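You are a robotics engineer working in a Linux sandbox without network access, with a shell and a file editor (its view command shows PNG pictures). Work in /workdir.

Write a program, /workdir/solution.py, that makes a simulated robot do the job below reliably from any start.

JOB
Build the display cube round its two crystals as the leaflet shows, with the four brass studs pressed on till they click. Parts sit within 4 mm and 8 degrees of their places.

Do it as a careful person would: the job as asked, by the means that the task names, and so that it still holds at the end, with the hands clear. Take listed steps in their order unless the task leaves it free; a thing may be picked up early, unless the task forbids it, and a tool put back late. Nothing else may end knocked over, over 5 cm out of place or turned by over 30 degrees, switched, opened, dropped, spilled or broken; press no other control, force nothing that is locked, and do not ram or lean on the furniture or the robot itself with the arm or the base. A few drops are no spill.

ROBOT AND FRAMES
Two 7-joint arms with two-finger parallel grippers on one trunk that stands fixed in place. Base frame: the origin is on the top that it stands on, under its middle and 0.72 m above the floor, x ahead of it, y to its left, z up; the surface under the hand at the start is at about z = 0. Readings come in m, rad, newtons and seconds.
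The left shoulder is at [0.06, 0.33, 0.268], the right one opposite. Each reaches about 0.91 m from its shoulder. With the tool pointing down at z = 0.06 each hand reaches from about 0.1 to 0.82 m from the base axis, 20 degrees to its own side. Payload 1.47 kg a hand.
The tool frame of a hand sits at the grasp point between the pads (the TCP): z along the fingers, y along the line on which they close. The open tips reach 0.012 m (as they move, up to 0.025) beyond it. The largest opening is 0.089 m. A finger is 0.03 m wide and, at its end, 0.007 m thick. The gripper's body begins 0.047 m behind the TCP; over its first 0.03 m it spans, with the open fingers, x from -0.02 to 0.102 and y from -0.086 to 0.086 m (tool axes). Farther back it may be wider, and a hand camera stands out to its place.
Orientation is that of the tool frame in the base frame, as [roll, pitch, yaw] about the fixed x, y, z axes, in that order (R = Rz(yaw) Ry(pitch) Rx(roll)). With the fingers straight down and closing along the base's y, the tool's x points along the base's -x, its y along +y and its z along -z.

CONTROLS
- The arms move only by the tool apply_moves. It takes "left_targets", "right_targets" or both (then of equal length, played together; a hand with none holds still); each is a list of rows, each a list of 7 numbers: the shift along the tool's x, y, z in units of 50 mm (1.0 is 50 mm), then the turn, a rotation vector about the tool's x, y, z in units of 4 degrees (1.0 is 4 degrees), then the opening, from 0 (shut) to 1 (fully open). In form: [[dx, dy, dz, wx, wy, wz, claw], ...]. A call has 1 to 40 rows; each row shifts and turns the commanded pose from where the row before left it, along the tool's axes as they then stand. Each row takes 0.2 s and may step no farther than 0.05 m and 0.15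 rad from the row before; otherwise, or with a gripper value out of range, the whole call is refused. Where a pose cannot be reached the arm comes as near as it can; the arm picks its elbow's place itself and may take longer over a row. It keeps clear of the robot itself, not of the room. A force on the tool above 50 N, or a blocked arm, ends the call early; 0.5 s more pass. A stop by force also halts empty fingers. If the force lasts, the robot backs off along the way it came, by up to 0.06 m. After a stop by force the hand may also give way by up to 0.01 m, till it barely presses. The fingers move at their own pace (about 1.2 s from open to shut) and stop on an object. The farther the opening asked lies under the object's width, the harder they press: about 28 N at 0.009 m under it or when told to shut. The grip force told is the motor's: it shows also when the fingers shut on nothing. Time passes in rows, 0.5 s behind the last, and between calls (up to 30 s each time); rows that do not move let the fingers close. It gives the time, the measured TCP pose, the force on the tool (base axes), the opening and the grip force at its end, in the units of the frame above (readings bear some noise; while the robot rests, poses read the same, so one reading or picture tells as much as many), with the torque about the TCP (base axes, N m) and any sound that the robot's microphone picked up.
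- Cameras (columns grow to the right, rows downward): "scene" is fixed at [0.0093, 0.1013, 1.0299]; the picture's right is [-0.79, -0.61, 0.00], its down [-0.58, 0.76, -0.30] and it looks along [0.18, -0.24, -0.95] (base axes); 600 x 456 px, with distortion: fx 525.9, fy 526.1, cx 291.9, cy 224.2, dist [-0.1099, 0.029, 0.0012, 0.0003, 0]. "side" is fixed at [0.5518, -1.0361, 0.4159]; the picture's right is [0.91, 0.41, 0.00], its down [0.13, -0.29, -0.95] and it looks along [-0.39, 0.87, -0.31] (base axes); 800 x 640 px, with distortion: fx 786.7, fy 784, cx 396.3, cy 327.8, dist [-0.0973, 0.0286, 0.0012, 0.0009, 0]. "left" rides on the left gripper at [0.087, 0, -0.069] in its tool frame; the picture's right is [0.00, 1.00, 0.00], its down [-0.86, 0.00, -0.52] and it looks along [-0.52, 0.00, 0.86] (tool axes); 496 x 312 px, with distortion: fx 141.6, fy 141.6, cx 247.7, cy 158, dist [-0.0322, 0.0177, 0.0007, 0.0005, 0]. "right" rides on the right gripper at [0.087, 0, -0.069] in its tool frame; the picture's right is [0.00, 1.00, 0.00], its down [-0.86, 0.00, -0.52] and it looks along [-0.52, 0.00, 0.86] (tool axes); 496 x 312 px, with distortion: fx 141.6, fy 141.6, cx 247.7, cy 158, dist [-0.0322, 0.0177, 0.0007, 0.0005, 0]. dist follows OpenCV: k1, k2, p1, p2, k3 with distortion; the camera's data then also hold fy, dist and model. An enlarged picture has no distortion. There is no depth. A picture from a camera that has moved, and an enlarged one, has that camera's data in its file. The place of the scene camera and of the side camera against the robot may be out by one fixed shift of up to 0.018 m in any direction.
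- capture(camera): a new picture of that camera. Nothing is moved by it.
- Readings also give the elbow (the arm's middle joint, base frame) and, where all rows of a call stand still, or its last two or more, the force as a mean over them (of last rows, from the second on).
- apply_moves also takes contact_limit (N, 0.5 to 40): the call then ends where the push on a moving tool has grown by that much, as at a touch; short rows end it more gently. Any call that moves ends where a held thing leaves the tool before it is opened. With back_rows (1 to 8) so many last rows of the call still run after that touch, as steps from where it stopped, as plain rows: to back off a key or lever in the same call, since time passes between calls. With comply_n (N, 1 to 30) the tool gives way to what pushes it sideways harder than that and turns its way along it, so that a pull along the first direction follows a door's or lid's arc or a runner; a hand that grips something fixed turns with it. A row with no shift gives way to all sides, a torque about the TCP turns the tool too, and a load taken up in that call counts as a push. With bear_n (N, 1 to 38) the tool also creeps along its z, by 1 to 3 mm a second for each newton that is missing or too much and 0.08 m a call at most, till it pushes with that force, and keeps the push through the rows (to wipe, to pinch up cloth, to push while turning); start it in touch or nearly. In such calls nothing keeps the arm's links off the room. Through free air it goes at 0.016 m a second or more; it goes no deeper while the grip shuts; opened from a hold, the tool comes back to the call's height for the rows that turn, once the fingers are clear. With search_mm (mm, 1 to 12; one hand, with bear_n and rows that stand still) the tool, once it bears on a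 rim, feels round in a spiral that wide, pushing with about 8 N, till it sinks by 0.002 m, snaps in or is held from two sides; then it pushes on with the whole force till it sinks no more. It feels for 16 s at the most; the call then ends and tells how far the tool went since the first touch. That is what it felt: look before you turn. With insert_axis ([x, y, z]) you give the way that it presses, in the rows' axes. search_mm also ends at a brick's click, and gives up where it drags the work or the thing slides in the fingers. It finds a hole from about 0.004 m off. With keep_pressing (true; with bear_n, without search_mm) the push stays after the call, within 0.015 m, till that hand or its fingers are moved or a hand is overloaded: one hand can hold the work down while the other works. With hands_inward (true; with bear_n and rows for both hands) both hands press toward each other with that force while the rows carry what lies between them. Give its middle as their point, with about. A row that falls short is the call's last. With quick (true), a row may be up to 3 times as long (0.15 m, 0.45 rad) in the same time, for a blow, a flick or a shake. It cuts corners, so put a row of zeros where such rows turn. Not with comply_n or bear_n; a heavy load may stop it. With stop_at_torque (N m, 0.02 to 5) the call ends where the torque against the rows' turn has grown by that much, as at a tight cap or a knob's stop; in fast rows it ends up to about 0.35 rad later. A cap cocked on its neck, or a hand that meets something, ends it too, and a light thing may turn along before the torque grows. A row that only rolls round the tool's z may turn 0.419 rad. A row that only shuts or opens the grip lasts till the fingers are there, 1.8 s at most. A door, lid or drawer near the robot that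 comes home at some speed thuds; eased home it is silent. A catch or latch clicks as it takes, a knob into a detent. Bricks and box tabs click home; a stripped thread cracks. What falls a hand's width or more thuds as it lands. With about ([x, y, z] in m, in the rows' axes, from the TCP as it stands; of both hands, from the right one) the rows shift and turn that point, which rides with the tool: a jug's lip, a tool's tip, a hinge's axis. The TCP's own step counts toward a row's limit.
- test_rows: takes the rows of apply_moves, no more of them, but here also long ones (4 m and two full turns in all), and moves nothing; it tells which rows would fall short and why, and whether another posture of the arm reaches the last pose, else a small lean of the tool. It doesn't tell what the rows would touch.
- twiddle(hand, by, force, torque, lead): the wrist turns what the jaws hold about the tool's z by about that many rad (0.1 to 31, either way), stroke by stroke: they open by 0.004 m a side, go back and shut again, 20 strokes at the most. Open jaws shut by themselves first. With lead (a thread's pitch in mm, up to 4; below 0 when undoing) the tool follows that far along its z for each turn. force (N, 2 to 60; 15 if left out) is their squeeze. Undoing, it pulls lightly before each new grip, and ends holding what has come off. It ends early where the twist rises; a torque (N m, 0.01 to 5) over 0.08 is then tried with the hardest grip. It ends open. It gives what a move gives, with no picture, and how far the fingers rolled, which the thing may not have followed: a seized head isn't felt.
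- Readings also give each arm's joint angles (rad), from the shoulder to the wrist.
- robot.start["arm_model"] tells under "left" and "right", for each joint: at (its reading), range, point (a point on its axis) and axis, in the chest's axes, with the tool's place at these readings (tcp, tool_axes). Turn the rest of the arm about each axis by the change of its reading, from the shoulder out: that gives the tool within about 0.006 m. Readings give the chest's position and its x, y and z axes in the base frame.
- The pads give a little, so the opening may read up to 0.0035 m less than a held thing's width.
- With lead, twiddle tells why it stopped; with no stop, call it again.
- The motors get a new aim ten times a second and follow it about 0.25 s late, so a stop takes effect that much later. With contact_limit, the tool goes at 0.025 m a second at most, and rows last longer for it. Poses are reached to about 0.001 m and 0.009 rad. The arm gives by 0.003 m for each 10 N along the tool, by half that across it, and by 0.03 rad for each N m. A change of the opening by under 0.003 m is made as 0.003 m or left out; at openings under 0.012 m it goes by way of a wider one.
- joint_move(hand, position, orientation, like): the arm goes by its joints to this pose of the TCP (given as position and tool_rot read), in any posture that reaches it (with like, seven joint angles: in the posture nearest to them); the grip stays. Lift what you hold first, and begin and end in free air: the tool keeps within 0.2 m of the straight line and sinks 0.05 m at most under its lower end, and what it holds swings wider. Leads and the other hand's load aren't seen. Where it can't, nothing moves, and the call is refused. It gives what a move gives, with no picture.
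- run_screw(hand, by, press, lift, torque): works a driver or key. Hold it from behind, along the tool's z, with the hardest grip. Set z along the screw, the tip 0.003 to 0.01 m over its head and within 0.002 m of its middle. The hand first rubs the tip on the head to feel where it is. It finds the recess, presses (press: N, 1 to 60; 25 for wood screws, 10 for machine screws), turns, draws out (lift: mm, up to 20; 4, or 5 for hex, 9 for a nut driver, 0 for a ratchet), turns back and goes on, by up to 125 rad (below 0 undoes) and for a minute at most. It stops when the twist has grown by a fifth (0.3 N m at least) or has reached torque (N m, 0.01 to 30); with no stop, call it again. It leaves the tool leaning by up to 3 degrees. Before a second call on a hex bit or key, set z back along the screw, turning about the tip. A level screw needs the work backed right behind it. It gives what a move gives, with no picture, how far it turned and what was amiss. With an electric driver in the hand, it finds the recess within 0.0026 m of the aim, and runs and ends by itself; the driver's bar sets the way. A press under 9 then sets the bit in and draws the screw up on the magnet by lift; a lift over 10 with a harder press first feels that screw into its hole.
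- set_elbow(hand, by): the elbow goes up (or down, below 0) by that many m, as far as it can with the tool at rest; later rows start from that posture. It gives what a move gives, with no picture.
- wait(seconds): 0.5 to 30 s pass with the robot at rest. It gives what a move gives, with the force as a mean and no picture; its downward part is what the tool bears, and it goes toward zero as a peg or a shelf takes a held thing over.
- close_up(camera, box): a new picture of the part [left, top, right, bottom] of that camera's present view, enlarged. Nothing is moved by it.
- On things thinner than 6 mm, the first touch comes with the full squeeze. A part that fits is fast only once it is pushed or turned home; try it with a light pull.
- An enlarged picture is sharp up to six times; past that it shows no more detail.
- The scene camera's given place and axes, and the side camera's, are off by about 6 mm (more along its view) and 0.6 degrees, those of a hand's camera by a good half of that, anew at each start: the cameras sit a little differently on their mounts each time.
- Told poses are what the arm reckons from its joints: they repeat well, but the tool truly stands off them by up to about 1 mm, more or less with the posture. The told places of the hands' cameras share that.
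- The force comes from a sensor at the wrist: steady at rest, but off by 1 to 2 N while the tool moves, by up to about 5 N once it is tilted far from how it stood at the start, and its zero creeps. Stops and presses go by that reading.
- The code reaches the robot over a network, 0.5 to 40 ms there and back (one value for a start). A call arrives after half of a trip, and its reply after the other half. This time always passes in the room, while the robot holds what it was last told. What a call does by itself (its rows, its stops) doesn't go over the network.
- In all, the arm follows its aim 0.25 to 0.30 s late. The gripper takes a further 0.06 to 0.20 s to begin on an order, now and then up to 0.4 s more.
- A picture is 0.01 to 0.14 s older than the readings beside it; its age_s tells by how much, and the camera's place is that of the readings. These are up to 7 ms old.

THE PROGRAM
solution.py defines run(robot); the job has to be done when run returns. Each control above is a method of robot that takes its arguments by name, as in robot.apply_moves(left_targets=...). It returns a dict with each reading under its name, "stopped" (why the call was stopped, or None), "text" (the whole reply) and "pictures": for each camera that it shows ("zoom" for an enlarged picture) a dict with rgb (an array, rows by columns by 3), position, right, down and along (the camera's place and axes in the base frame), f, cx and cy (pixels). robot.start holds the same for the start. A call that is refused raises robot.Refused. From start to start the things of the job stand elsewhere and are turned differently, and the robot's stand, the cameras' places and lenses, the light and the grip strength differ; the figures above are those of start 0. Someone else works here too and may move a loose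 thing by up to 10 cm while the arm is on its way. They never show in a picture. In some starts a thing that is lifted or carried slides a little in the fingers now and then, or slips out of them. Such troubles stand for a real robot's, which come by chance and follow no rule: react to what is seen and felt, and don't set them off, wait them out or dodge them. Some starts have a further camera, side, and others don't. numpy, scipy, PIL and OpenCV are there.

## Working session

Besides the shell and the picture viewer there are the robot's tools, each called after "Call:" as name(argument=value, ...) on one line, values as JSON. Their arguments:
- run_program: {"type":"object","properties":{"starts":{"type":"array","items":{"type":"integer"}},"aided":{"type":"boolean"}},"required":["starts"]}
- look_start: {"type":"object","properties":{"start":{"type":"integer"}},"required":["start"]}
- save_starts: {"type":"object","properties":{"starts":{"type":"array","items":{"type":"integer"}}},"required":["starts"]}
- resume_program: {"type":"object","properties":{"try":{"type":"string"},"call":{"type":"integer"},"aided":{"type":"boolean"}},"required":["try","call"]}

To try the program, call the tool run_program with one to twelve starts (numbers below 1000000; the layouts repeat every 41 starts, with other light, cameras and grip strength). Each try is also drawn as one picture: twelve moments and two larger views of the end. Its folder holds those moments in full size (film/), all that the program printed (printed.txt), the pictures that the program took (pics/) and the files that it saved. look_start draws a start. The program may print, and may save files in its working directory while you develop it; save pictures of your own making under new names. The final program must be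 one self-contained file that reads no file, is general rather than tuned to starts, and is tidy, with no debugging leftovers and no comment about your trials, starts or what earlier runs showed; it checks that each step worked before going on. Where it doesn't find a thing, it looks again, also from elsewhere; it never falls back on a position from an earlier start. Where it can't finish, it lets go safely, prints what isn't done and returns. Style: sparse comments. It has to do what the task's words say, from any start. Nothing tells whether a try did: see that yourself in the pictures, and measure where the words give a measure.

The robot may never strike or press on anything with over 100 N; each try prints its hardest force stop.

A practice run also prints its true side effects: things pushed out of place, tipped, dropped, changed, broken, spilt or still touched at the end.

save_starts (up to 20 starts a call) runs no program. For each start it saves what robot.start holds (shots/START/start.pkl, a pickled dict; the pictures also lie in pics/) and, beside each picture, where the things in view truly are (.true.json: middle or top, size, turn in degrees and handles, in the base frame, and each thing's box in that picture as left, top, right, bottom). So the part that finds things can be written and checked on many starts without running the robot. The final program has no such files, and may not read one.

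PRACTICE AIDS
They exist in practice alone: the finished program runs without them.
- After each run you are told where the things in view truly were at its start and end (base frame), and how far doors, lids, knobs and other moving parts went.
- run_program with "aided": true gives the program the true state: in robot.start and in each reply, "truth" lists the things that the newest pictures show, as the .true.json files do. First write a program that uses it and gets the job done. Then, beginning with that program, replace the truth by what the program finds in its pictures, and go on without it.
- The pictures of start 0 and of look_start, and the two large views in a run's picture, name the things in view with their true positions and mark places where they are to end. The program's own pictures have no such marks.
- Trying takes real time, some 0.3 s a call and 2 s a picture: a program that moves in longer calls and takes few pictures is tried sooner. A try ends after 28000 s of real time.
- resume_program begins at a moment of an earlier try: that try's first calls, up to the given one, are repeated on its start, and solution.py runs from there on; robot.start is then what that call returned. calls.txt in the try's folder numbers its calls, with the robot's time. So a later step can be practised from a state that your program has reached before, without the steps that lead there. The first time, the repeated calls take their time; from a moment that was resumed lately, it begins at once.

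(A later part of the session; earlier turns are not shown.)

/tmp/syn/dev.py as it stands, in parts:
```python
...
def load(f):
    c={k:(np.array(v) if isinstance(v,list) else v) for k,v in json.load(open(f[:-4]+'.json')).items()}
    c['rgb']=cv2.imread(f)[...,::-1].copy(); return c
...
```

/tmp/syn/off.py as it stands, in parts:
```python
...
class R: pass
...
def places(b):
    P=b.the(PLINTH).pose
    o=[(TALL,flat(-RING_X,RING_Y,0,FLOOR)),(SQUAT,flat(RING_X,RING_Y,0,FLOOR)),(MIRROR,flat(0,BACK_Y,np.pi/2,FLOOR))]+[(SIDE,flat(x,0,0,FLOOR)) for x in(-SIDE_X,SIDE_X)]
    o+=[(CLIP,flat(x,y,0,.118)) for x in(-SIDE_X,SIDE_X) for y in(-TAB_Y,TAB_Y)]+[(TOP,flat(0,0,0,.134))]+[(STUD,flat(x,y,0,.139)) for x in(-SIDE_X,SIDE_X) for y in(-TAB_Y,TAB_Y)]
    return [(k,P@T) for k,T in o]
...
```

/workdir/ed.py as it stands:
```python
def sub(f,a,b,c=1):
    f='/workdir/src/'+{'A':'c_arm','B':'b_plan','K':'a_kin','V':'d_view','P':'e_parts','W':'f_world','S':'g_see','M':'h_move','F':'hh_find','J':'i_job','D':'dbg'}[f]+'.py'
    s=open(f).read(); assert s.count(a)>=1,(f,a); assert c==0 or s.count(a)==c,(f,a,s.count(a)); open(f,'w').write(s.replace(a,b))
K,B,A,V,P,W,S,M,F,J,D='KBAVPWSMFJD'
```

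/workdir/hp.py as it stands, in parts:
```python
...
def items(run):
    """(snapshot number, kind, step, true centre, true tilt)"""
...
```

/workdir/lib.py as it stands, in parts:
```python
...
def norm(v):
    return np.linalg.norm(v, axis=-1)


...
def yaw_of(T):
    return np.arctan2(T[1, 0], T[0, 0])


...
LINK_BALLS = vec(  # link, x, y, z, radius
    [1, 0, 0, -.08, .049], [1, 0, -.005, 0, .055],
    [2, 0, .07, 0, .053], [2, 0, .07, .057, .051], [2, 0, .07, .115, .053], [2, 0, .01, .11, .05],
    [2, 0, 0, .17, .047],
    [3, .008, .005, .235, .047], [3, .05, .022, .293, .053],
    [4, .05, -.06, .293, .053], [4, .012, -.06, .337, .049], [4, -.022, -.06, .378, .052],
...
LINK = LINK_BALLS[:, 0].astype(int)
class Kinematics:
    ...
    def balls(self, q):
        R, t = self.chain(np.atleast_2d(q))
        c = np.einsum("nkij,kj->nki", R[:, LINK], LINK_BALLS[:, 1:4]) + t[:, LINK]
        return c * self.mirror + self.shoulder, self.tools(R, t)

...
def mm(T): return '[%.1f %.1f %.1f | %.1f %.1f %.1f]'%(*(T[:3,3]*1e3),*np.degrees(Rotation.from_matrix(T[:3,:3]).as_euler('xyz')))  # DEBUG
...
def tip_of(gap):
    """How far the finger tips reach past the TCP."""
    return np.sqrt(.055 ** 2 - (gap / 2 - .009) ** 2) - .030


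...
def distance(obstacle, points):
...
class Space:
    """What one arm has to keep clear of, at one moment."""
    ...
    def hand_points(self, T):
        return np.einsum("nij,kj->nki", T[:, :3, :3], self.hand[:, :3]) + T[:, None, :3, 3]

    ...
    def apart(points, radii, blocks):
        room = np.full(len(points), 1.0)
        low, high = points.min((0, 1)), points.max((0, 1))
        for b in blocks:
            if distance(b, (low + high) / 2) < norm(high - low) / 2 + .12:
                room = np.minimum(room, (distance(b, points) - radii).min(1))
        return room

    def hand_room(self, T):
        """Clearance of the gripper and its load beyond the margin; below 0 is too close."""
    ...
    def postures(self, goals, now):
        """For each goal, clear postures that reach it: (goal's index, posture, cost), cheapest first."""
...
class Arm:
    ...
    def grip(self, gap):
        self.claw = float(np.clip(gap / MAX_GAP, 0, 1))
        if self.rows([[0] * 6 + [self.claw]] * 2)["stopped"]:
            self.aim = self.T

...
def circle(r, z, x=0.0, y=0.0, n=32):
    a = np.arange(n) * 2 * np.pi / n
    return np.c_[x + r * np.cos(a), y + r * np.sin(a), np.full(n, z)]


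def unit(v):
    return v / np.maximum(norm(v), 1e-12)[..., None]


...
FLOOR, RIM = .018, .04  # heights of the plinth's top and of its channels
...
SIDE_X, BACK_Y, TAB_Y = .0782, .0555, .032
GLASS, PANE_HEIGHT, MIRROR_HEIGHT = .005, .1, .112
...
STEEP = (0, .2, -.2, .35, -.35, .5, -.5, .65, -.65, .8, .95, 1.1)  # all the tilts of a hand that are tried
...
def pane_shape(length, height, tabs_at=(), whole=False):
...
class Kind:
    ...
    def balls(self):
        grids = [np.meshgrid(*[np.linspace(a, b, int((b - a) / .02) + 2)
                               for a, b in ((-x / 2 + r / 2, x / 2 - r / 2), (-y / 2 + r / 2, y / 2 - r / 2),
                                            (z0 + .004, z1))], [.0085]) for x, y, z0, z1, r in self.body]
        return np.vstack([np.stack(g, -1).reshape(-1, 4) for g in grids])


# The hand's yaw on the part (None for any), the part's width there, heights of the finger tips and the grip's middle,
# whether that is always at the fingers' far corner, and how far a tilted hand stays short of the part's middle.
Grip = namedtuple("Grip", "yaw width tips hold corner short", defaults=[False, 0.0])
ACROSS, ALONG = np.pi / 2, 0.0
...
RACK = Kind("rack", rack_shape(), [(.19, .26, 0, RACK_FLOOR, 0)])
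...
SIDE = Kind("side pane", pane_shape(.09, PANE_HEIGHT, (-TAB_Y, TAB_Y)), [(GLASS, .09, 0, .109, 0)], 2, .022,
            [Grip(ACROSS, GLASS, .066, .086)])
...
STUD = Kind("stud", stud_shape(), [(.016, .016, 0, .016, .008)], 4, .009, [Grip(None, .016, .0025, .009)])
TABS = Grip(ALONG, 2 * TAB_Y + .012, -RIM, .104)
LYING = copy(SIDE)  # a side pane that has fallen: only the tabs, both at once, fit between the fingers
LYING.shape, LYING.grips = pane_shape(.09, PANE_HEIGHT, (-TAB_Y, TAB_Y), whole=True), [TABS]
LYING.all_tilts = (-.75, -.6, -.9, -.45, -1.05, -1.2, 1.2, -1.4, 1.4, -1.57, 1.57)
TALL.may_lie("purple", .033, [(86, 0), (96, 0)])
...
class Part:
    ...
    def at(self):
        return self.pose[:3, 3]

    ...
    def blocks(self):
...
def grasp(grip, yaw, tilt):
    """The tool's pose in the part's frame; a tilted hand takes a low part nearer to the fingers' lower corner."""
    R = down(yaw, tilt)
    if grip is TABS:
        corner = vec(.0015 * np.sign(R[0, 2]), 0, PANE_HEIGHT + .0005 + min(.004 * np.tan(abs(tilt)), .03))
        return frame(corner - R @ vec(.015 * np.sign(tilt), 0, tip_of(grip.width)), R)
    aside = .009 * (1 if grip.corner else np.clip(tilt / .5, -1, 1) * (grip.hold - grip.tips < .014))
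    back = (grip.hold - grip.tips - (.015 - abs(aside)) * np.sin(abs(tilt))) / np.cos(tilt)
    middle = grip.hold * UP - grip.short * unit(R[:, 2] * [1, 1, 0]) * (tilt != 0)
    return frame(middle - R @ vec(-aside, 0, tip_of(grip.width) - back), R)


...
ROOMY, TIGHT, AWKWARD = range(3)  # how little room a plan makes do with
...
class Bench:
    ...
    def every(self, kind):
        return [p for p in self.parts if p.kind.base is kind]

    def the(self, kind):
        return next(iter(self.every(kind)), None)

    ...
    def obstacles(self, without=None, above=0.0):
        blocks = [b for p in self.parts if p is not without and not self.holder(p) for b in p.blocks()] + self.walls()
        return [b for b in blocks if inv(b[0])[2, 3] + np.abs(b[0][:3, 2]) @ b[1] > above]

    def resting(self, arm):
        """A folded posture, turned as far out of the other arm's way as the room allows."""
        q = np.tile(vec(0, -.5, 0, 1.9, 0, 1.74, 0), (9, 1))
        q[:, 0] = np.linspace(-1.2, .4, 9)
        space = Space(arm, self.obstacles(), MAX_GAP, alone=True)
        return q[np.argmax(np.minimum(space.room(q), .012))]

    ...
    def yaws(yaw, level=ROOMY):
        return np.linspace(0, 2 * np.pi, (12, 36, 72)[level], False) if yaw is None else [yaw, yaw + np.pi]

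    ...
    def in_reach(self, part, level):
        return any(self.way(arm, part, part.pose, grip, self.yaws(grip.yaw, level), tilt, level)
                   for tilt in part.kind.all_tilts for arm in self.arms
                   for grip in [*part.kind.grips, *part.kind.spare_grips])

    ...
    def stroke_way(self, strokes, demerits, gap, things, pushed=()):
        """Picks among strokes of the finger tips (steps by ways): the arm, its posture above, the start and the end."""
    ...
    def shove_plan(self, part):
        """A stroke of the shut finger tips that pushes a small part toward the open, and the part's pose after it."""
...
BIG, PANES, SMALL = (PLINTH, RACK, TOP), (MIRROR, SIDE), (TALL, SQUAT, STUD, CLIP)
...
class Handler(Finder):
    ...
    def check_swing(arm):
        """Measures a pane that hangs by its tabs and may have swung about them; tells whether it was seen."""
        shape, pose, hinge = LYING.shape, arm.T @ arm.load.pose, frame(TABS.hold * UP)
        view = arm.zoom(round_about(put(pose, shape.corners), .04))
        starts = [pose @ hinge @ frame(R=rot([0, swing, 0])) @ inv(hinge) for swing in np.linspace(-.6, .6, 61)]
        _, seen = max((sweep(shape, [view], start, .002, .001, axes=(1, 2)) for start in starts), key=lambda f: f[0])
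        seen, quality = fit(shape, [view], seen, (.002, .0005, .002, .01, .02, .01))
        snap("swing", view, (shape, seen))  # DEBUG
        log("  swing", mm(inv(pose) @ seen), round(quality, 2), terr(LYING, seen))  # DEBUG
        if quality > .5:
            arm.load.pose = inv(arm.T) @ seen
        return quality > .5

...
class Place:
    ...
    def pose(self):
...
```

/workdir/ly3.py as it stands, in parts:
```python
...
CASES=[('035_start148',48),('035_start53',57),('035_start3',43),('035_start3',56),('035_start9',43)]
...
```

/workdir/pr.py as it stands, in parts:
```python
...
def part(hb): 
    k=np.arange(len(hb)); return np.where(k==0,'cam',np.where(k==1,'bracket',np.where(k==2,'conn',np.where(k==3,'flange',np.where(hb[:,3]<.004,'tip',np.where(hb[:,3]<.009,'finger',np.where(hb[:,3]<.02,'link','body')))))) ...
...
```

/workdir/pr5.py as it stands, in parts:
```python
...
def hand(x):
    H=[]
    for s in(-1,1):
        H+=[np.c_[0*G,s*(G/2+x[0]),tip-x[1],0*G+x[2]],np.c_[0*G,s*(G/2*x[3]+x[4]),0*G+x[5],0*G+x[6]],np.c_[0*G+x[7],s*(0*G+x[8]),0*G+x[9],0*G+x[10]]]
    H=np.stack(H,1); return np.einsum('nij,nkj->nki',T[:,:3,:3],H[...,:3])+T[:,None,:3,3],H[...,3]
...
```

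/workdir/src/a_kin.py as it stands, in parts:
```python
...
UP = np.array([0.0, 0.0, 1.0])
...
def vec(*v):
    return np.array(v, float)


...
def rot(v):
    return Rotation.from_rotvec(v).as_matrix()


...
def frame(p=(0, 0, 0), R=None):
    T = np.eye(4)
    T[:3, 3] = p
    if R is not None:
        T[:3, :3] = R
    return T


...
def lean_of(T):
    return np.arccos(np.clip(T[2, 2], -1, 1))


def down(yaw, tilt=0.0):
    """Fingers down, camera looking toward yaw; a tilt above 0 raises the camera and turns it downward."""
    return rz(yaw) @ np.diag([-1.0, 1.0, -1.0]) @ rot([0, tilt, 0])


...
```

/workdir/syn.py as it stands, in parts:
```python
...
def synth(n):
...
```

View /tmp/m.png

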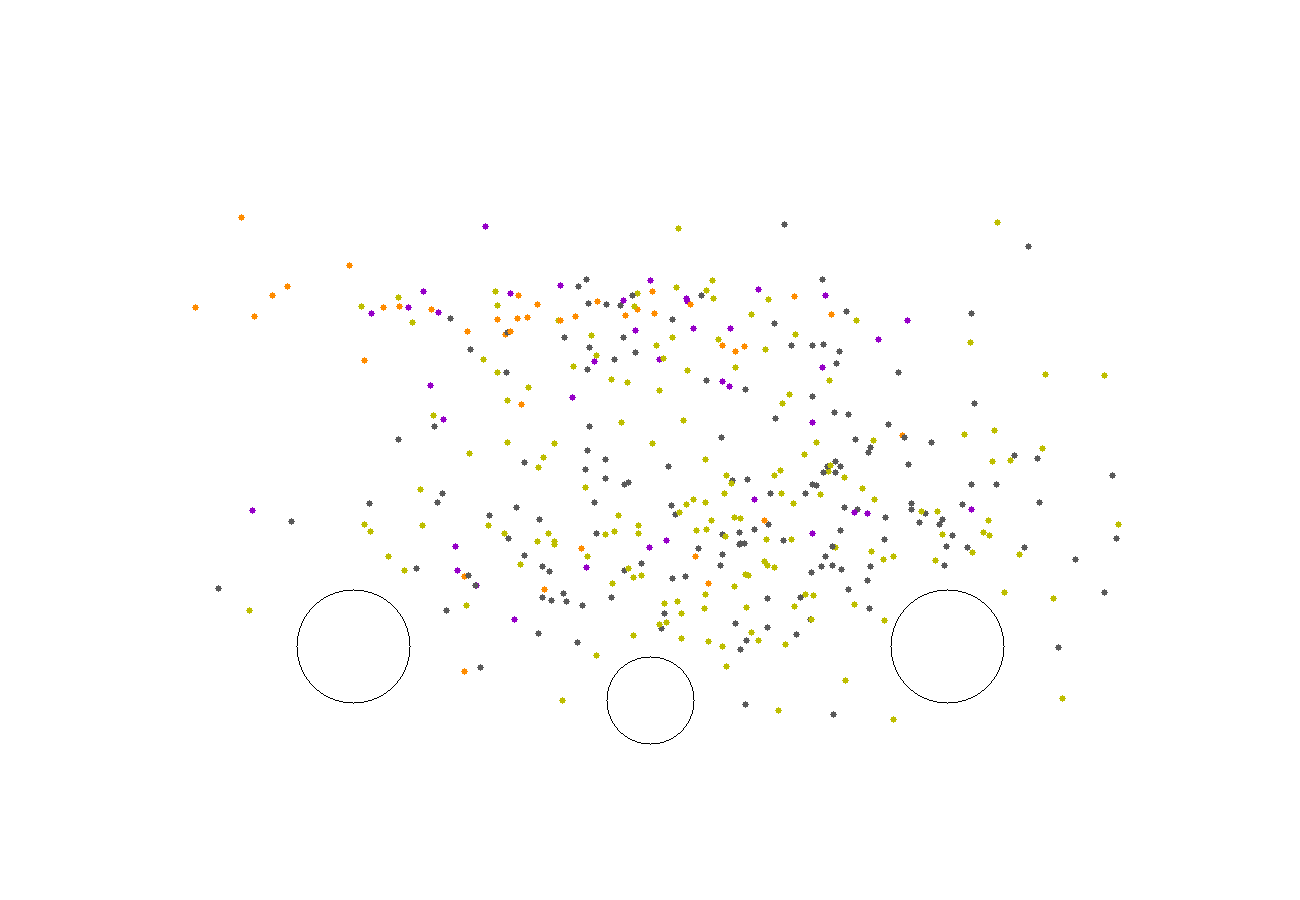

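```bash
cd /workdir && cat > syn3.py <<'E'
from syn import *
FAILS={25:(.134,-.279),35:(-.01,-.366),55:(.145,.347),84:(.145,.313),139:(.125,-.376),167:(.118,-.275),170:(.129,-.291)}
def case(n):
    b=synth(n)
    for a in b.arms: a.q=b.resting(a)
    p=min((p for p in b.parts if p.kind in SMALL),key=lambda p:norm(p.at[:2]-FAILS[n]))
    for k,T in places(b):
        ps=sorted([q for q in b.every(k) if not q.placed and q is not p],key=lambda p:norm(p.at-T[:3,3]))
        if not ps: break
        ps[0].pose,ps[0].placed=T,True
    return b,p,T
if __name__=='__main__':
  for n in FAILS:
    b,p,T=case(n); print(n,p.kind.name,p.at.round(3),'yaw %.0f'%np.degrees(yaw_of(p.pose)),'reach',b.in_reach(p,AWKWARD),'rack',b.the(RACK).at.round(2))
    def sw(strokes,dem,gap,things,pushed=()):
        o=[]
        for arm in b.arms:
            before,during=(Space(arm,bl,gap,margin=.0015,other=b.resting(arm.other)) for bl in ([*things,*pushed],things))
            room=np.min([before.hand_room(strokes[0]),*map(during.hand_room,strokes)],0)
            free=np.flatnonzero(room>0)
            o.append('%s best %.1f free %d post %d'%(arm.name[0],room.max()*1e3,len(free),len(before.postures(strokes[0,free],arm.q))))
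        d=(strokes[-1,0]-strokes[0,0])[:2,3]
        print('   head %4.0f len %.3f'%(np.degrees(np.arctan2(d[1],d[0])),norm(d)),*o)
    b.stroke_way=sw; b.shove_plan(p)
E
OMP_NUM_THREADS=1 python3 syn3.py | awk '/^[0-9]/{n=0} {n++; if(n<=9) print}'
```

```text
25 clip [ 0.134 -0.279  0.   ] yaw -161 reach False rack [0.3  0.29 0.  ]
   head   68 len 0.072 l best -19.9 free 0 post 0 r best -19.9 free 0 post 0
   head   90 len 0.082 l best -11.9 free 0 post 0 r best -11.9 free 0 post 0
   head  -23 len 0.082 l best -4.5 free 0 post 0 r best -4.5 free 0 post 0
   head   45 len 0.062 l best -23.3 free 0 post 0 r best -23.3 free 0 post 0
   head    0 len 0.062 l best -14.3 free 0 post 0 r best -14.3 free 0 post 0
   head   22 len 0.062 l best -21.3 free 0 post 0 r best -21.3 free 0 post 0
   head  112 len 0.082 l best -2.2 free 0 post 0 r best -2.2 free 0 post 0
   head  -45 len 0.082 l best 2.0 free 3 post 0 r best 2.0 free 3 post 0
35 stud [-0.01  -0.366  0.   ] yaw -55 reach False rack [0.3  0.21 0.  ]
   head  -90 len 0.078 l best -23.7 free 0 post 0 r best -23.7 free 0 post 0
   head -113 len 0.078 l best -23.7 free 0 post 0 r best -23.7 free 0 post 0
   head -135 len 0.078 l best -22.3 free 0 post 0 r best -22.3 free 0 post 0
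   head  -68 len 0.078 l best -22.3 free 0 post 0 r best -22.3 free 0 post 0
   head -158 len 0.078 l best -15.9 free 0 post 0 r best -15.9 free 0 post 0
   head  180 len 0.078 l best -10.5 free 0 post 0 r best -10.5 free 0 post 0
   head  -45 len 0.078 l best -16.1 free 0 post 0 r best -16.1 free 0 post 0
   head  -90 len 0.078 l best -23.7 free 0 post 0 r best -23.7 free 0 post 0
55 clip [0.145 0.347 0.   ] yaw 167 reach False rack [0.2  0.64 0.  ]
   head   68 len 0.082 l best -18.2 free 0 post 0 r best -18.2 free 0 post 0
   head   45 len 0.062 l best -23.4 free 0 post 0 r best -23.4 free 0 post 0
   head   23 len 0.052 l best -28.7 free 0 post 0 r best -28.7 free 0 post 0
   head    0 len 0.052 l best -27.4 free 0 post 0 r best -27.4 free 0 post 0
   head   90 len 0.082 l best -8.0 free 0 post 0 r best -8.0 free 0 post 0
   head  -23 len 0.052 l best -21.3 free 0 post 0 r best -21.3 free 0 post 0
   head  -68 len 0.082 l best -6.7 free 0 post 0 r best -6.7 free 0 post 0
   head  -45 len 0.062 l best -12.4 free 0 post 0 r best -12.4 free 0 post 0
84 tall crystal [0.145 0.313 0.   ] yaw -126 reach False rack [0.24 0.56 0.  ]
   head  -68 len 0.065 l best -16.6 free 0 post 0 r best -16.6 free 0 post 0
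   head  -45 len 0.044 l best -24.2 free 0 post 0 r best -24.2 free 0 post 0
   head  -90 len 0.065 l best -8.3 free 0 post 0 r best -8.3 free 0 post 0
   head  -23 len 0.034 l best -29.5 free 0 post 0 r best -29.5 free 0 post 0
   head    0 len 0.035 l best -28.9 free 0 post 0 r best -28.9 free 0 post 0
   head   22 len 0.034 l best -22.5 free 0 post 0 r best -22.5 free 0 post 0
   head   45 len 0.034 l best -12.9 free 0 post 0 r best -12.9 free 0 post 0
   head   90 len 0.085 l best -9.5 free 0 post 0 r best -9.5 free 0 post 0
139 clip [ 0.125 -0.376  0.   ] yaw 94 reach False rack [0.26 0.27 0.  ]
   head  -45 len 0.082 l best -30.3 free 0 post 0 r best -30.3 free 0 post 0
   head  -23 len 0.082 l best -27.8 free 0 post 0 r best -27.8 free 0 post 0
   head  -67 len 0.082 l best -27.4 free 0 post 0 r best -27.4 free 0 post 0
   head    0 len 0.082 l best -20.8 free 0 post 0 r best -20.8 free 0 post 0
   head  -90 len 0.082 l best -20.0 free 0 post 0 r best -20.0 free 0 post 0
   head   23 len 0.082 l best -11.3 free 0 post 0 r best -11.3 free 0 post 0
   head -113 len 0.082 l best -10.4 free 0 post 0 r best -10.4 free 0 post 0
   head   45 len 0.082 l best -6.5 free 0 post 0 r best -6.5 free 0 post 0
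167 clip [ 0.118 -0.275  0.   ] yaw 73 reach False rack [0.28 0.38 0.  ]
   head   45 len 0.082 l best -28.7 free 0 post 0 r best -28.7 free 0 post 0
   head   22 len 0.082 l best -24.2 free 0 post 0 r best -24.2 free 0 post 0
   head   68 len 0.082 l best -28.1 free 0 post 0 r best -28.1 free 0 post 0
   head    0 len 0.082 l best -15.8 free 0 post 0 r best -15.8 free 0 post 0
   head   90 len 0.082 l best -22.3 free 0 post 0 r best -22.3 free 0 post 0
   head  -23 len 0.082 l best -6.8 free 0 post 0 r best -6.8 free 0 post 0
   head  112 len 0.082 l best -13.3 free 0 post 0 r best -13.3 free 0 post 0
   head  -45 len 0.082 l best -5.7 free 0 post 0 r best -5.7 free 0 post 0
170 stud [ 0.129 -0.291  0.   ] yaw -150 reach False rack [0.31 0.27 0.  ]
   head   23 len 0.078 l best -28.4 free 0 post 0 r best -28.4 free 0 post 0
   head   45 len 0.078 l best -28.9 free 0 post 0 r best -28.9 free 0 post 0
   head    0 len 0.078 l best -23.5 free 0 post 0 r best -23.5 free 0 post 0
   head   68 len 0.078 l best -25.1 free 0 post 0 r best -25.1 free 0 post 0
   head  -23 len 0.078 l best -15.8 free 0 post 0 r best -15.8 free 0 post 0
   head   90 len 0.078 l best -18.2 free 0 post 0 r best -18.2 free 0 post 0
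   head  -45 len 0.078 l best -9.1 free 0 post 0 r best -9.1 free 0 post 0
   head  112 len 0.078 l best -10.2 free 0 post 0 r best -10.2 free 0 post 0
```

```bash
cd /workdir && grep -n "^def down" -A6 src/a_kin.py; cat > syn4.py <<'E'
from syn3 import *
def tipp(R): return vec(*(-vec(.0135,.006)*np.sign(R[2,:2])*(np.abs(R[2,:2])>.1)),tip_of(0))
def plan(self,part,rolls,backs,asides,nh,steep):
    others, radius = self.obstacles(part, part.at[2] + .002), part.kind.radius
    trails = part.at + circle(1, 0, n=nh)[:, None] * np.linspace(0, .07, 8)[:, None]
    low, high = (np.min([distance(b, trails + z * UP) for b in others + self.stand], 0) for z in (.008, .08))
    worth = np.minimum(low, .04) + np.minimum(high, .12)
    worth[np.minimum.accumulate(low, 1) < min(low[0, 0], radius) - .001] = 0
    gains = worth[:, 2:] - worth[0, 0] - .1 * norm(trails[:, 2:] - part.at)
    turns = [down(yaw, tilt)@rot([r,0,0]) for r in rolls for tilt in steep for yaw in self.yaws(None, TIGHT)]
    tools = np.array([frame(.003 * UP - R @ tipp(R), R) for R in turns])
    for aside,back, k in product(asides,backs, np.argsort(-gains.max(1))[:np.sum(gains.max(1) > 0)]):
        end = trails[k, 2 + gains[k].argmax()]
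        heading = unit(end - part.at)
        points = np.linspace(part.at - (radius + back) * heading, end - .018 * heading, 6)
        strokes = np.array([frame(p + aside * np.cross(UP, heading)) @ tools for p in points])
        askew = np.abs(np.sin(2 * np.arcsin((tools[:, :3, 1] @ heading).clip(-1, 1))))
        way = self.stroke_way(strokes, askew + lean_of(-tools.T), 0, others, part.blocks())
        if way: return way[0].name,aside,back,round(np.degrees(np.arctan2(heading[1],heading[0]))),mm(way[2]),end[:2].round(3)
for n in FAILS:
    b,p,T=case(n); print(n,p.kind.name,p.at.round(3))
    for name,a in dict(back=([0],(.018,.011),(0,.005,-.005),32,STEEP),roll=([0,.35,-.35,.65,-.65],(.018,.011),(0,.005,-.005),16,(0,.35,-.35,.65,-.65,.95)),wide=([0,.35,-.35,.65,-.65],(.018,.011),(.009,-.009),16,(0,.35,-.35,.65,-.65,.95))).items():
        t0=time.time(); print('   ',name,plan(b,p,*a),'%.0fs'%(time.time()-t0),flush=True)
E
OMP_NUM_THREADS=1 timeout 570 python3 syn4.py
```

```text
107:def down(yaw, tilt=0.0):
108-    """Fingers down, camera looking toward yaw; a tilt above 0 raises the camera and turns it downward."""
109-    return rz(yaw) @ np.diag([-1.0, 1.0, -1.0]) @ rot([0, tilt, 0])
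110-
111-
112-# ---------------------------------------------------------------- arm model
113-
25 clip [ 0.134 -0.279  0.   ]
    back ('left', -0.005, 0.011, 135, '[163.6 -279.4 26.0 | -180.0 -63.0 -130.0]', array([ 0.084, -0.229])) 39s
    roll ('left', 0, 0.018, -45, '[115.3 -246.7 29.2 | 142.8 20.1 -40.0]', array([ 0.183, -0.328])) 6s
    wide ('left', 0.009, 0.018, -45, '[125.1 -241.9 29.2 | 142.8 20.1 -60.0]', array([ 0.183, -0.328])) 7s
35 stud [-0.01  -0.366  0.   ]
    back None 19s
    roll None 25s
    wide None 16s
55 clip [0.145 0.347 0.   ]
    back None 50s
    roll None 64s
    wide ('left', -0.009, 0.018, 112, '[169.0 337.1 27.3 | -142.8 -54.4 -150.0]', array([0.118, 0.412])) 31s
84 tall crystal [0.145 0.313 0.   ]
    back None 50s
    roll None 66s
    wide None 45s
139 clip [ 0.125 -0.376  0.   ]
    back None 39s
    roll None 46s
    wide ('right', 0.009, 0.018, -135, '[167.5 -362.3 27.3 | 142.8 -54.4 -140.0]', array([ 0.076, -0.426])) 8s
167 clip [ 0.118 -0.275  0.   ]
    back None 34s
```

```bash
cd /workdir && python3 - <<'E'
from ed import *
sub(P,'''# whether that is always at the fingers' far corner, and how far a tilted hand stays short of the part's middle.
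Grip = namedtuple("Grip", "yaw width tips hold corner short", defaults=[False, 0.0])''','''# whether that is always at the fingers' far corner, how far a tilted hand stays short of the part's middle,
# and, for a grip on a pane's tabs, where it is along the pane.
Grip = namedtuple("Grip", "yaw width tips hold corner short tab", defaults=[False, 0.0, None])''')
sub(P,'''TABS = Grip(ALONG, 2 * TAB_Y + .012, -RIM, .104)
LYING = copy(SIDE)  # a side pane that has fallen: only the tabs, both at once, fit between the fingers
LYING.shape, LYING.grips = pane_shape(.09, PANE_HEIGHT, (-TAB_Y, TAB_Y), whole=True), [TABS]
''','''LYING = copy(SIDE)  # a side pane that has fallen: only its tabs fit between the fingers
LYING.shape = pane_shape(.09, PANE_HEIGHT, (-TAB_Y, TAB_Y), whole=True)
LYING.grips = [Grip(ALONG, 2 * (TAB_Y - abs(y)) + .012, -RIM, .104, tab=y) for y in (0, -TAB_Y, TAB_Y)]
''')
sub(P,'''    if grip is TABS:
        corner = vec(.0015 * np.sign(R[0, 2]), 0, PANE_HEIGHT''','''    if grip.tab is not None:
        corner = vec(.0015 * np.sign(R[0, 2]), grip.tab, PANE_HEIGHT''')
sub(J,"frame(TABS.hold * UP)","frame(arm.load.way.grip.hold * UP)")
E
cat src/a_kin.py src/dbg.py $(LC_ALL=C ls src/[b-k]*_*.py) > lib.py; cat > ly7.py <<'E'
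from ly3 import *
lib.log=lambda *a:0
CASES+=[('038_start148',48),('038_start53',51),('038_start3',44),('038_start3',48),('038_start3',52),('038_start9',49)]
TL=(.45,.6,.75,.9,1.05,1.2,1.4,1.57,1.75,1.95,2.15)
if __name__=='__main__':
  for run,n in CASES:
    b,p,T=case(run,n,run=='035_start3' and n==56); print(run,n,mm(p.pose)); t0=time.time()
    for g in LYING.grips:
        o=[]
        for sg in (-1,1):
          for a in b.arms:
            o.append('%s%s %s'%('-+'[sg>0],a.name[0],''.join('x' if b.way(a,p,p.pose,g,[0,np.pi],sg*t,1) else '.' for t in TL)))
        print('  %6.3f'%g.tab,*o)
E
OMP_NUM_THREADS=1 python3 ly7.py
```

```text
035_start148 48 [274.8 166.3 17.8 | 74.2 85.4 -109.4]
   0.000 -l ........... -r ........... +l ........... +r ...........
  -0.032 -l ........... -r ........... +l ........... +r ...........
   0.032 -l ........... -r ........... +l ........... +r ...........
035_start53 57 [319.0 -21.3 40.9 | -135.5 69.0 -148.0]
   0.000 -l ........... -r ........... +l ........... +r ...........
  -0.032 -l ........x.. -r ........x.. +l .........xx +r .........xx
   0.032 -l ........... -r ........... +l ........... +r ...........
035_start3 43 [144.1 313.0 13.7 | 91.2 78.5 48.7]
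   0.000 -l ..x........ -r ..x........ +l ........... +r .....x.....
  -0.032 -l ........... -r ........... +l ........... +r ...........
   0.032 -l ...xx...... -r ...x....... +l ........... +r .....x.....
035_start3 56 [202.1 242.1 15.1 | -82.4 76.3 -31.4]
   0.000 -l ........... -r ........... +l ........... +r ...........
  -0.032 -l ........... -r ........... +l ........... +r ...........
   0.032 -l .xxx....... -r ........... +l ...x....... +r ...........
035_start9 43 [239.7 141.6 3.5 | 0.1 73.2 82.6]
   0.000 -l ........... -r ....x.xx... +l ........xx. +r .......xxx.
  -0.032 -l ........x.. -r ....xxxxx.. +l ........x.. +r ....xxxxx..
   0.032 -l ........x.. -r .......xx.. +l ........x.. +r .......xx..
038_start148 48 [282.6 155.2 17.8 | 84.7 72.9 -92.2]
   0.000 -l ........... -r ........... +l ........... +r ...........
  -0.032 -l ........... -r ........... +l ........... +r ...........
   0.032 -l ........... -r ........... +l ........... +r ...........
038_start53 51 [319.4 -8.9 30.1 | 171.3 76.4 -176.3]
   0.000 -l ........... -r ........... +l ........... +r ...........
  -0.032 -l ........... -r ........... +l ........... +r ...........
   0.032 -l ........... -r ........... +l ........... +r ...........
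038_start3 44 [293.1 218.7 25.3 | -162.8 79.3 -0.7]
   0.000 -l ........... -r ........... +l ........... +r ...........
  -0.032 -l ........... -r ........... +l ........... +r ...........
   0.032 -l ........... -r ........... +l ........... +r ...........
038_start3 48 [300.3 212.8 27.2 | 171.1 78.0 -3.9]
   0.000 -l ........... -r ........x.. +l ........... +r ........x..
  -0.032 -l ........... -r ........... +l ........... +r ...........
   0.032 -l ..x........ -r ........xx. +l ........... +r ........xx.
038_start3 52 [301.5 213.8 28.2 | 170.0 77.5 0.9]
   0.000 -l ........... -r ........... +l ........... +r ...........
  -0.032 -l ........... -r ........... +l ........... +r ...........
   0.032 -l ........... -r ..xx....xx. +l ........... +r ........xx.
038_start9 49 [239.7 137.9 3.9 | -0.2 74.7 83.2]
   0.000 -l ........... -r ....x.xx... +l ........xx. +r .......xxx.
  -0.032 -l ........... -r ....xxxx... +l ...x....... +r ......xx...
   0.032 -l ........x.. -r .......xx.. +l ........x.. +r .......xx..
```

```bash
cd /workdir && cat > ly8.py <<'E'
from ly7 import *
for run,n in CASES:
    b,p,T=case(run,n,run=='035_start3' and n==56); print(run,n,mm(p.pose)); a=b.arms[0]
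    things=b.obstacles(p,-1)
    for g in LYING.grips[1:]:
      sp=Space(a,things,g.width+.009,margin=.0015,other=b.resting(a.other)); o=[]
      for t in (-.75,-1.2,-1.57,1.57,-1.95):
        tools=np.array([p.pose@grasp(g,y,t) for y in (0,np.pi)]); k=np.argmin(tools[:,2,2]); hr=sp.hand_room(tools)[k]
        pts=sp.hand_points(tools)[k]; d=np.array([distance(x,pts)-sp.hand[:,3] for x in things]); i,j=np.unravel_index(d.argmin(),d.shape)
        fl=(pts[:,2]-sp.hand[:,3]).min()
        o.append('%5.1f %-16s p%d%d'%(hr*1e3,'floor' if abs(fl-hr)<1e-5 else 'b%d %s'%(j,'x'.join('%d'%v for v in (things[i][1]*2e3).round())),*[len(Space(x,things,g.width+.009,margin=.0015,other=b.resting(x.other)).postures(tools[[k]],x.q)) for x in b.arms]))
      print('  ',' | '.join(o))
E
OMP_NUM_THREADS=1 python3 ly8.py
```

```text
035_start148 48 [274.8 166.3 17.8 | 74.2 85.4 -109.4]
    -4.4 b4 190x260x10    p00 |   4.4 b4 190x260x10    p00 |   3.5 b7 190x260x10    p00 |   3.5 b19 190x260x10   p00 |  -7.6 b7 190x260x10    p00
    -2.1 b23 12x97x40     p00 |  -1.6 b23 12x97x40     p00 |  -1.5 b26 12x97x40     p00 |  -1.5 b8 12x97x40      p00 |  -8.5 b22 200x136x18   p00
035_start53 57 [319.0 -21.3 40.9 | -135.5 69.0 -148.0]
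   -109.2 b3 430x330x160   p00 | -56.5 b2 430x330x160   p00 | -30.3 b2 430x330x160   p00 | -72.4 b0 430x330x160   p00 |  -1.0 b0 29x29x70      p00
   -128.4 b3 430x330x160   p00 | -75.9 b2 430x330x160   p00 | -49.7 b2 430x330x160   p00 | -91.8 b0 430x330x160   p00 |  -9.7 b27 5x5x30       p00
035_start3 43 [144.1 313.0 13.7 | 91.2 78.5 48.7]
    -2.0 b23 5x5x30       p00 |  -2.0 b23 5x5x30       p00 |  -2.4 b26 5x5x30       p00 |  -2.4 b8 5x5x30        p00 | -68.8 b19 13x20x16     p00
    -4.7 b2 38x38x43      p00 |   2.7 b8 5x5x30        p04 |   2.9 b11 5x5x30       p00 |   2.9 b23 5x5x30       p00 | -32.5 b8 13x20x16      p00
035_start3 56 [202.1 242.1 15.1 | -82.4 76.3 -31.4]
   -18.4 b15 5x90x109     p00 | -34.8 b17 5x90x109     p00 | -34.5 b18 5x90x109     p00 | -34.5 b32 5x90x109     p00 |  -3.2 b7 200x136x18    p00
    12.0 b8 200x136x18    p60 |   5.0 b14 5x90x109     p00 |   6.1 b8 200x136x18    p00 |   6.1 b26 200x136x18   p00 |  -9.7 b26 16x16x16     p00
035_start9 43 [239.7 141.6 3.5 | 0.1 73.2 82.6]
    -2.8 b2 5x90x109      p00 |   9.3 b19 19x106x36    p05 |   8.0 b22 19x106x36    p05 |   8.0 b4 19x106x36     p05 | -17.6 b0 12x97x40      p00
   -20.3 b2 5x90x109      p00 |   4.8 b4 19x106x36     p02 |   2.3 b7 19x106x36     p04 |   2.3 b19 19x106x36    p04 | -19.2 b0 12x97x40      p00
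038_start148 48 [282.6 155.2 17.8 | 84.7 72.9 -92.2]
    -4.0 b4 190x260x10    p00 |  -3.8 b4 190x260x10    p00 |  -3.7 b7 190x260x10    p00 |  -3.7 b19 190x260x10   p00 | -10.5 b11 190x260x10   p00
     5.7 b4 200x136x18    p00 |   3.2 b26 38x38x43     p00 |  -7.7 b19 12x97x40     p00 |  -7.7 b7 12x97x40      p00 |  -6.2 b7 200x136x18    p00
038_start53 51 [319.4 -8.9 30.1 | 171.3 76.4 -176.3]
   -122.5 b3 430x330x160   p00 | -71.0 b2 430x330x160   p00 | -42.9 b2 430x330x160   p00 | -87.7 b0 430x330x160   p00 | -11.4 b0 29x29x70      p00
   -111.6 b3 430x330x160   p00 | -60.0 b2 430x330x160   p00 | -31.9 b2 430x330x160   p00 | -76.7 b0 430x330x160   p00 |  -5.5 b6 13x20x16      p00
038_start3 44 [293.1 218.7 25.3 | -162.8 79.3 -0.7]
   -83.7 b8 16x16x16      p00 | -39.0 b8 16x16x16      p00 | -14.1 b8 16x16x16      p00 | -49.9 b26 16x16x16     p00 |  -8.8 b0 29x29x70      p00
   -36.6 b6 13x20x16      p00 |  -4.5 b7 13x20x16      p00 |  -1.5 floor            p00 |  -6.5 b19 13x20x16     p00 |  -7.3 b11 13x20x16     p00
038_start3 48 [300.3 212.8 27.2 | 171.1 78.0 -3.9]
   -21.4 b21 13x20x16     p00 |  -2.9 b7 13x20x16      p00 |  -2.1 floor            p00 |  -2.1 floor            p00 | -19.7 b0 29x29x70      p00
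    36.1 b11 13x20x16     p12 |  32.7 b11 13x20x16     p03 |  -0.0 floor            p00 |  -0.0 floor            p00 |   5.8 b0 38x38x43      p05
038_start3 52 [301.5 213.8 28.2 | 170.0 77.5 0.9]
    -1.9 b6 13x20x16      p00 |   0.3 b7 13x20x16      p00 |  -2.4 floor            p00 |  -2.4 floor            p00 | -20.4 b0 29x29x70      p00
    42.7 b11 13x20x16     p02 |  38.9 b11 13x20x16     p03 |  43.6 b11 13x20x16     p00 |  43.6 b23 13x20x16     p00 |   7.2 b0 38x38x43      p05
038_start9 49 [239.7 137.9 3.9 | -0.2 74.7 83.2]
    -6.8 b2 5x90x109      p00 |   7.0 b19 19x106x36    p05 |   6.1 b22 19x106x36    p05 |   6.1 b4 19x106x36     p05 | -14.8 b0 12x97x40      p00
   -24.8 b2 5x90x109      p00 |   2.5 b19 19x106x36    p02 |   0.4 b7 19x106x36     p04 |   0.4 b19 19x106x36    p04 | -16.0 b0 12x97x40      p00
```

```bash
cd /workdir && cat why.py; cat > ly9.py <<'E'
from ly7 import *
b,p,T=case('035_start148',48); things=b.obstacles(p,-1); g=LYING.grips[1]
print([b.resting(a) for a in b.arms])
for t in (-1.2,-1.57,1.57):
  tools=np.array([p.pose@grasp(g,y,t) for y in (0,np.pi)]); k=np.argmin(tools[:,2,2]); print(t,mm(tools[k]))
  for a in b.arms:
    sp=Space(a,things,g.width+.009,margin=.0015,other=b.resting(a.other))
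    def room(q,sp=sp):
        q=np.atleast_2d(q); links,T=sp.kin.balls(q); r=LINK_BALLS[:,4]; big=sp.hand[:,3]>.008
        moving=np.concatenate([links,sp.hand_points(T)[:,big]],1); size=np.r_[r,sp.hand[big,3]]; index=np.r_[LINK,np.full(big.sum(),7)]; arm=LINK>=2
        R=[sp.hand_room(T),links[:,arm,2].min(1)-.08,sp.apart(links[:,arm],r[arm]+.012,sp.things),sp.apart(links[:,arm],r[arm]+.008,sp.stand),(norm(moving[:,:,None]-sp.other[:,:3])-size[:,None]-sp.other[:,3]).min((1,2))-.028]
        for near,far in((LINK<=2,index>=5),(LINK==1,index==4),((LINK==3)|(LINK==4),index==7)):
            R.append((norm(links[:,near,None]-moving[:,None,far])-r[near,None]-size[far]).min((1,2))-.021)
        R=np.array(R).T
        for x,y in zip(q,R): print('    ',a.name,x.round(2),(y*1e3).round())
        return R.min(1)
    sp.room=room; sp.postures(tools[[k]],a.q)
E
OMP_NUM_THREADS=1 python3 ly9.py
```

```text
from off import *
s,name,idx=int(sys.argv[1]),sys.argv[2],int(sys.argv[3])
b=bench(s,Job)
for a in b.arms: a.q=b.resting(a)
n=0
for k,T in places(b):
    p=[p for p in b.every(k) if not p.placed][0]
    if k.name.startswith(name):
        if n==idx: break
        n+=1
    p.pose,p.placed=T,True
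print('part',mm(p.pose),'target',mm(T),'sheet',mm(b.the(SHEET).pose))
def why(arm,pose,grip,yaws,tilt,tight):
    opening=grip.width+(.009 if tight else .016); ob=b.obstacles(p,pose[2,3]+grip.tips-.001)
    sp=Space(arm,ob,opening,margin=.0015 if tight else .004,other=b.resting(arm.other))
    tools=np.array([grasp(grip,y,tilt) for y in yaws]); hr=sp.hand_room(pose@tools)
    if hr.max()<=0: return 'hand%.0f'%(hr.max()*1e3)
    G=pose@tools[hr>0]
    if not sp.postures(G,arm.q):
        room=sp.room; sp.room=lambda q:np.ones(len(q)); f=sp.postures(G,arm.q); sp.room=room
        if not f: return 'ik'
        q=np.array([x[1] for x in f]); r=sp.room(q); q=q[r.argmax()][None]
        L,TT=arm.kin.balls(q); m=LINK>=2
        a=[sp.apart(L[:,m],LINK_BALLS[m,4]+.012,sp.things)[0],sp.apart(L[:,m],LINK_BALLS[m,4]+.008,sp.stand)[0],L[0,m,2].min()-.08]
        return 'room%.0f%s'%(r.max()*1e3,(['T','S','F']+['self'])[int(np.argmin([abs(x-r.max()) for x in a]+[1e-6]))])
    return 'OK' if b.way(arm,p,pose,grip,yaws,tilt,tight) else 'slide'
for arm in b.arms:
  for grip in [*k.grips,*k.spare_grips]:
    for what,pose in(('pick',p.pose),('place',T)):
        print(arm.name[0],grip.width,what,' '.join('%s:%s'%(t,why(arm,pose,grip,b.yaws(grip.yaw,True),t,True)) for t in (-.6,-.45,-.25,-.12,0,.12,.25,.5,.7,.9,1.1)))
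if len(sys.argv)>4:
    from pr import part as pn
    grip=k.grips[0]; op=float(sys.argv[4]); hb=hand_balls(op); nm=pn(hb)
    ob=[(q.kind.name[:5],x) for q in b.parts if q is not p for x in q.blocks()]+[('wall',x) for x in b.walls()]+[('st%d'%i,x) for i,x in enumerate(b.stand)]
    for tilt in (-.6,.7,.9,1.1):
        out=[]
        for y in b.yaws(grip.yaw,True):
            P=put(p.pose@grasp(grip,y,tilt),hb[:,:3]); d=np.array([distance(x,P)-hb[:,3] for _,x in ob]+[(norm(P[:,None]-b.arms[0].guard[:,:3])-b.arms[0].guard[:,3]).min(1)-hb[:,3]]); i,j=np.unravel_index(d.argmin(),d.shape)
            out.append((round(d.min()*1e3),round(np.degrees(wrap(y+yaw_of(p.pose)))),(ob+[('guard',0)])[i][0],str(nm[j])))
        print(tilt,sorted(out)[::-1][:4])
[array([-0.6 , -0.5 ,  0.  ,  1.9 ,  0.  ,  1.74,  0.  ]), array([-1.2 , -0.5 ,  0.  ,  1.9 ,  0.  ,  1.74,  0.  ])]
-1.2 [171.9 207.1 44.8 | 175.3 -19.9 -2.0]
     right [ 1.64  0.57 -0.18  1.85 -0.34  0.84  1.78] [  4. 145. 118.  33. -86. 177. 176. 218.]
     right [ 1.18  0.59  0.34  1.82 -0.68  0.95  1.99] [  4. 145. 118.  33. -86. 179. 177. 216.]
     right [ 2.07  0.68 -0.67  1.86  0.07  0.8   1.51] [  4. 145. 118. -10. -86. 176. 176. 219.]
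     right [ 0.56  1.11  1.27  1.75 -1.37  1.5   2.27] [  4. 145. 118.  33. -86. 166. 178. 193.]
     right [ 2.53  1.4  -1.43  1.77  1.1   1.23  0.91] [  4. 145. 118. -14. -86. 182. 176. 207.]
     right [-0.8  -0.9   2.13  1.83  0.5   0.88  1.22] [  4. 145. 118. -71. -86. 163. 178. 218.]
-1.57 [162.2 207.5 41.2 | 175.6 1.2 -3.7]
     right [1.37 0.56 0.01 1.83 0.01 0.84 1.44] [  4. 153. 102.  39. -45. 178. 176. 218.]
     right [ 0.94  0.62  0.5   1.82 -0.36  0.88  1.68] [  4. 153. 102.  39. -45. 179. 177. 218.]
     right [ 1.81  0.62 -0.49  1.82  0.38  0.88  1.2 ] [  4. 153. 102.  39. -45. 179. 176. 218.]
     right [ 0.4   1.24  1.37  1.74 -1.21  1.38  2.12] [  4. 153. 102.  39. -51. 167. 178. 200.]
     right [ 2.36  1.23 -1.36  1.74  1.22  1.39  0.77] [  4. 153. 102. -71. -55. 185. 176. 200.]
     right [-0.93 -0.9   2.11  1.77  0.87  1.1   0.91] [  4. 153. 102. -42. -50. 170. 178. 212.]
1.57 [162.2 207.5 41.2 | -175.6 -1.2 176.3]
     right [ 1.37  0.56  0.01  1.83  0.01  0.84 -1.71] [  4. 153. 102.  39. -45. 178. 176. 218.]
     right [ 0.94  0.62  0.5   1.82 -0.36  0.88 -1.46] [  4. 153. 102.  39. -45. 179. 177. 218.]
     right [ 1.81  0.62 -0.49  1.82  0.38  0.88 -1.94] [  4. 153. 102.  39. -45. 179. 176. 218.]
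     right [ 0.4   1.24  1.37  1.74 -1.21  1.38 -1.03] [  4. 153. 102.  39. -51. 167. 178. 200.]
     right [ 2.36  1.23 -1.36  1.74  1.22  1.39 -2.37] [  4. 153. 102. -71. -55. 185. 176. 200.]
```

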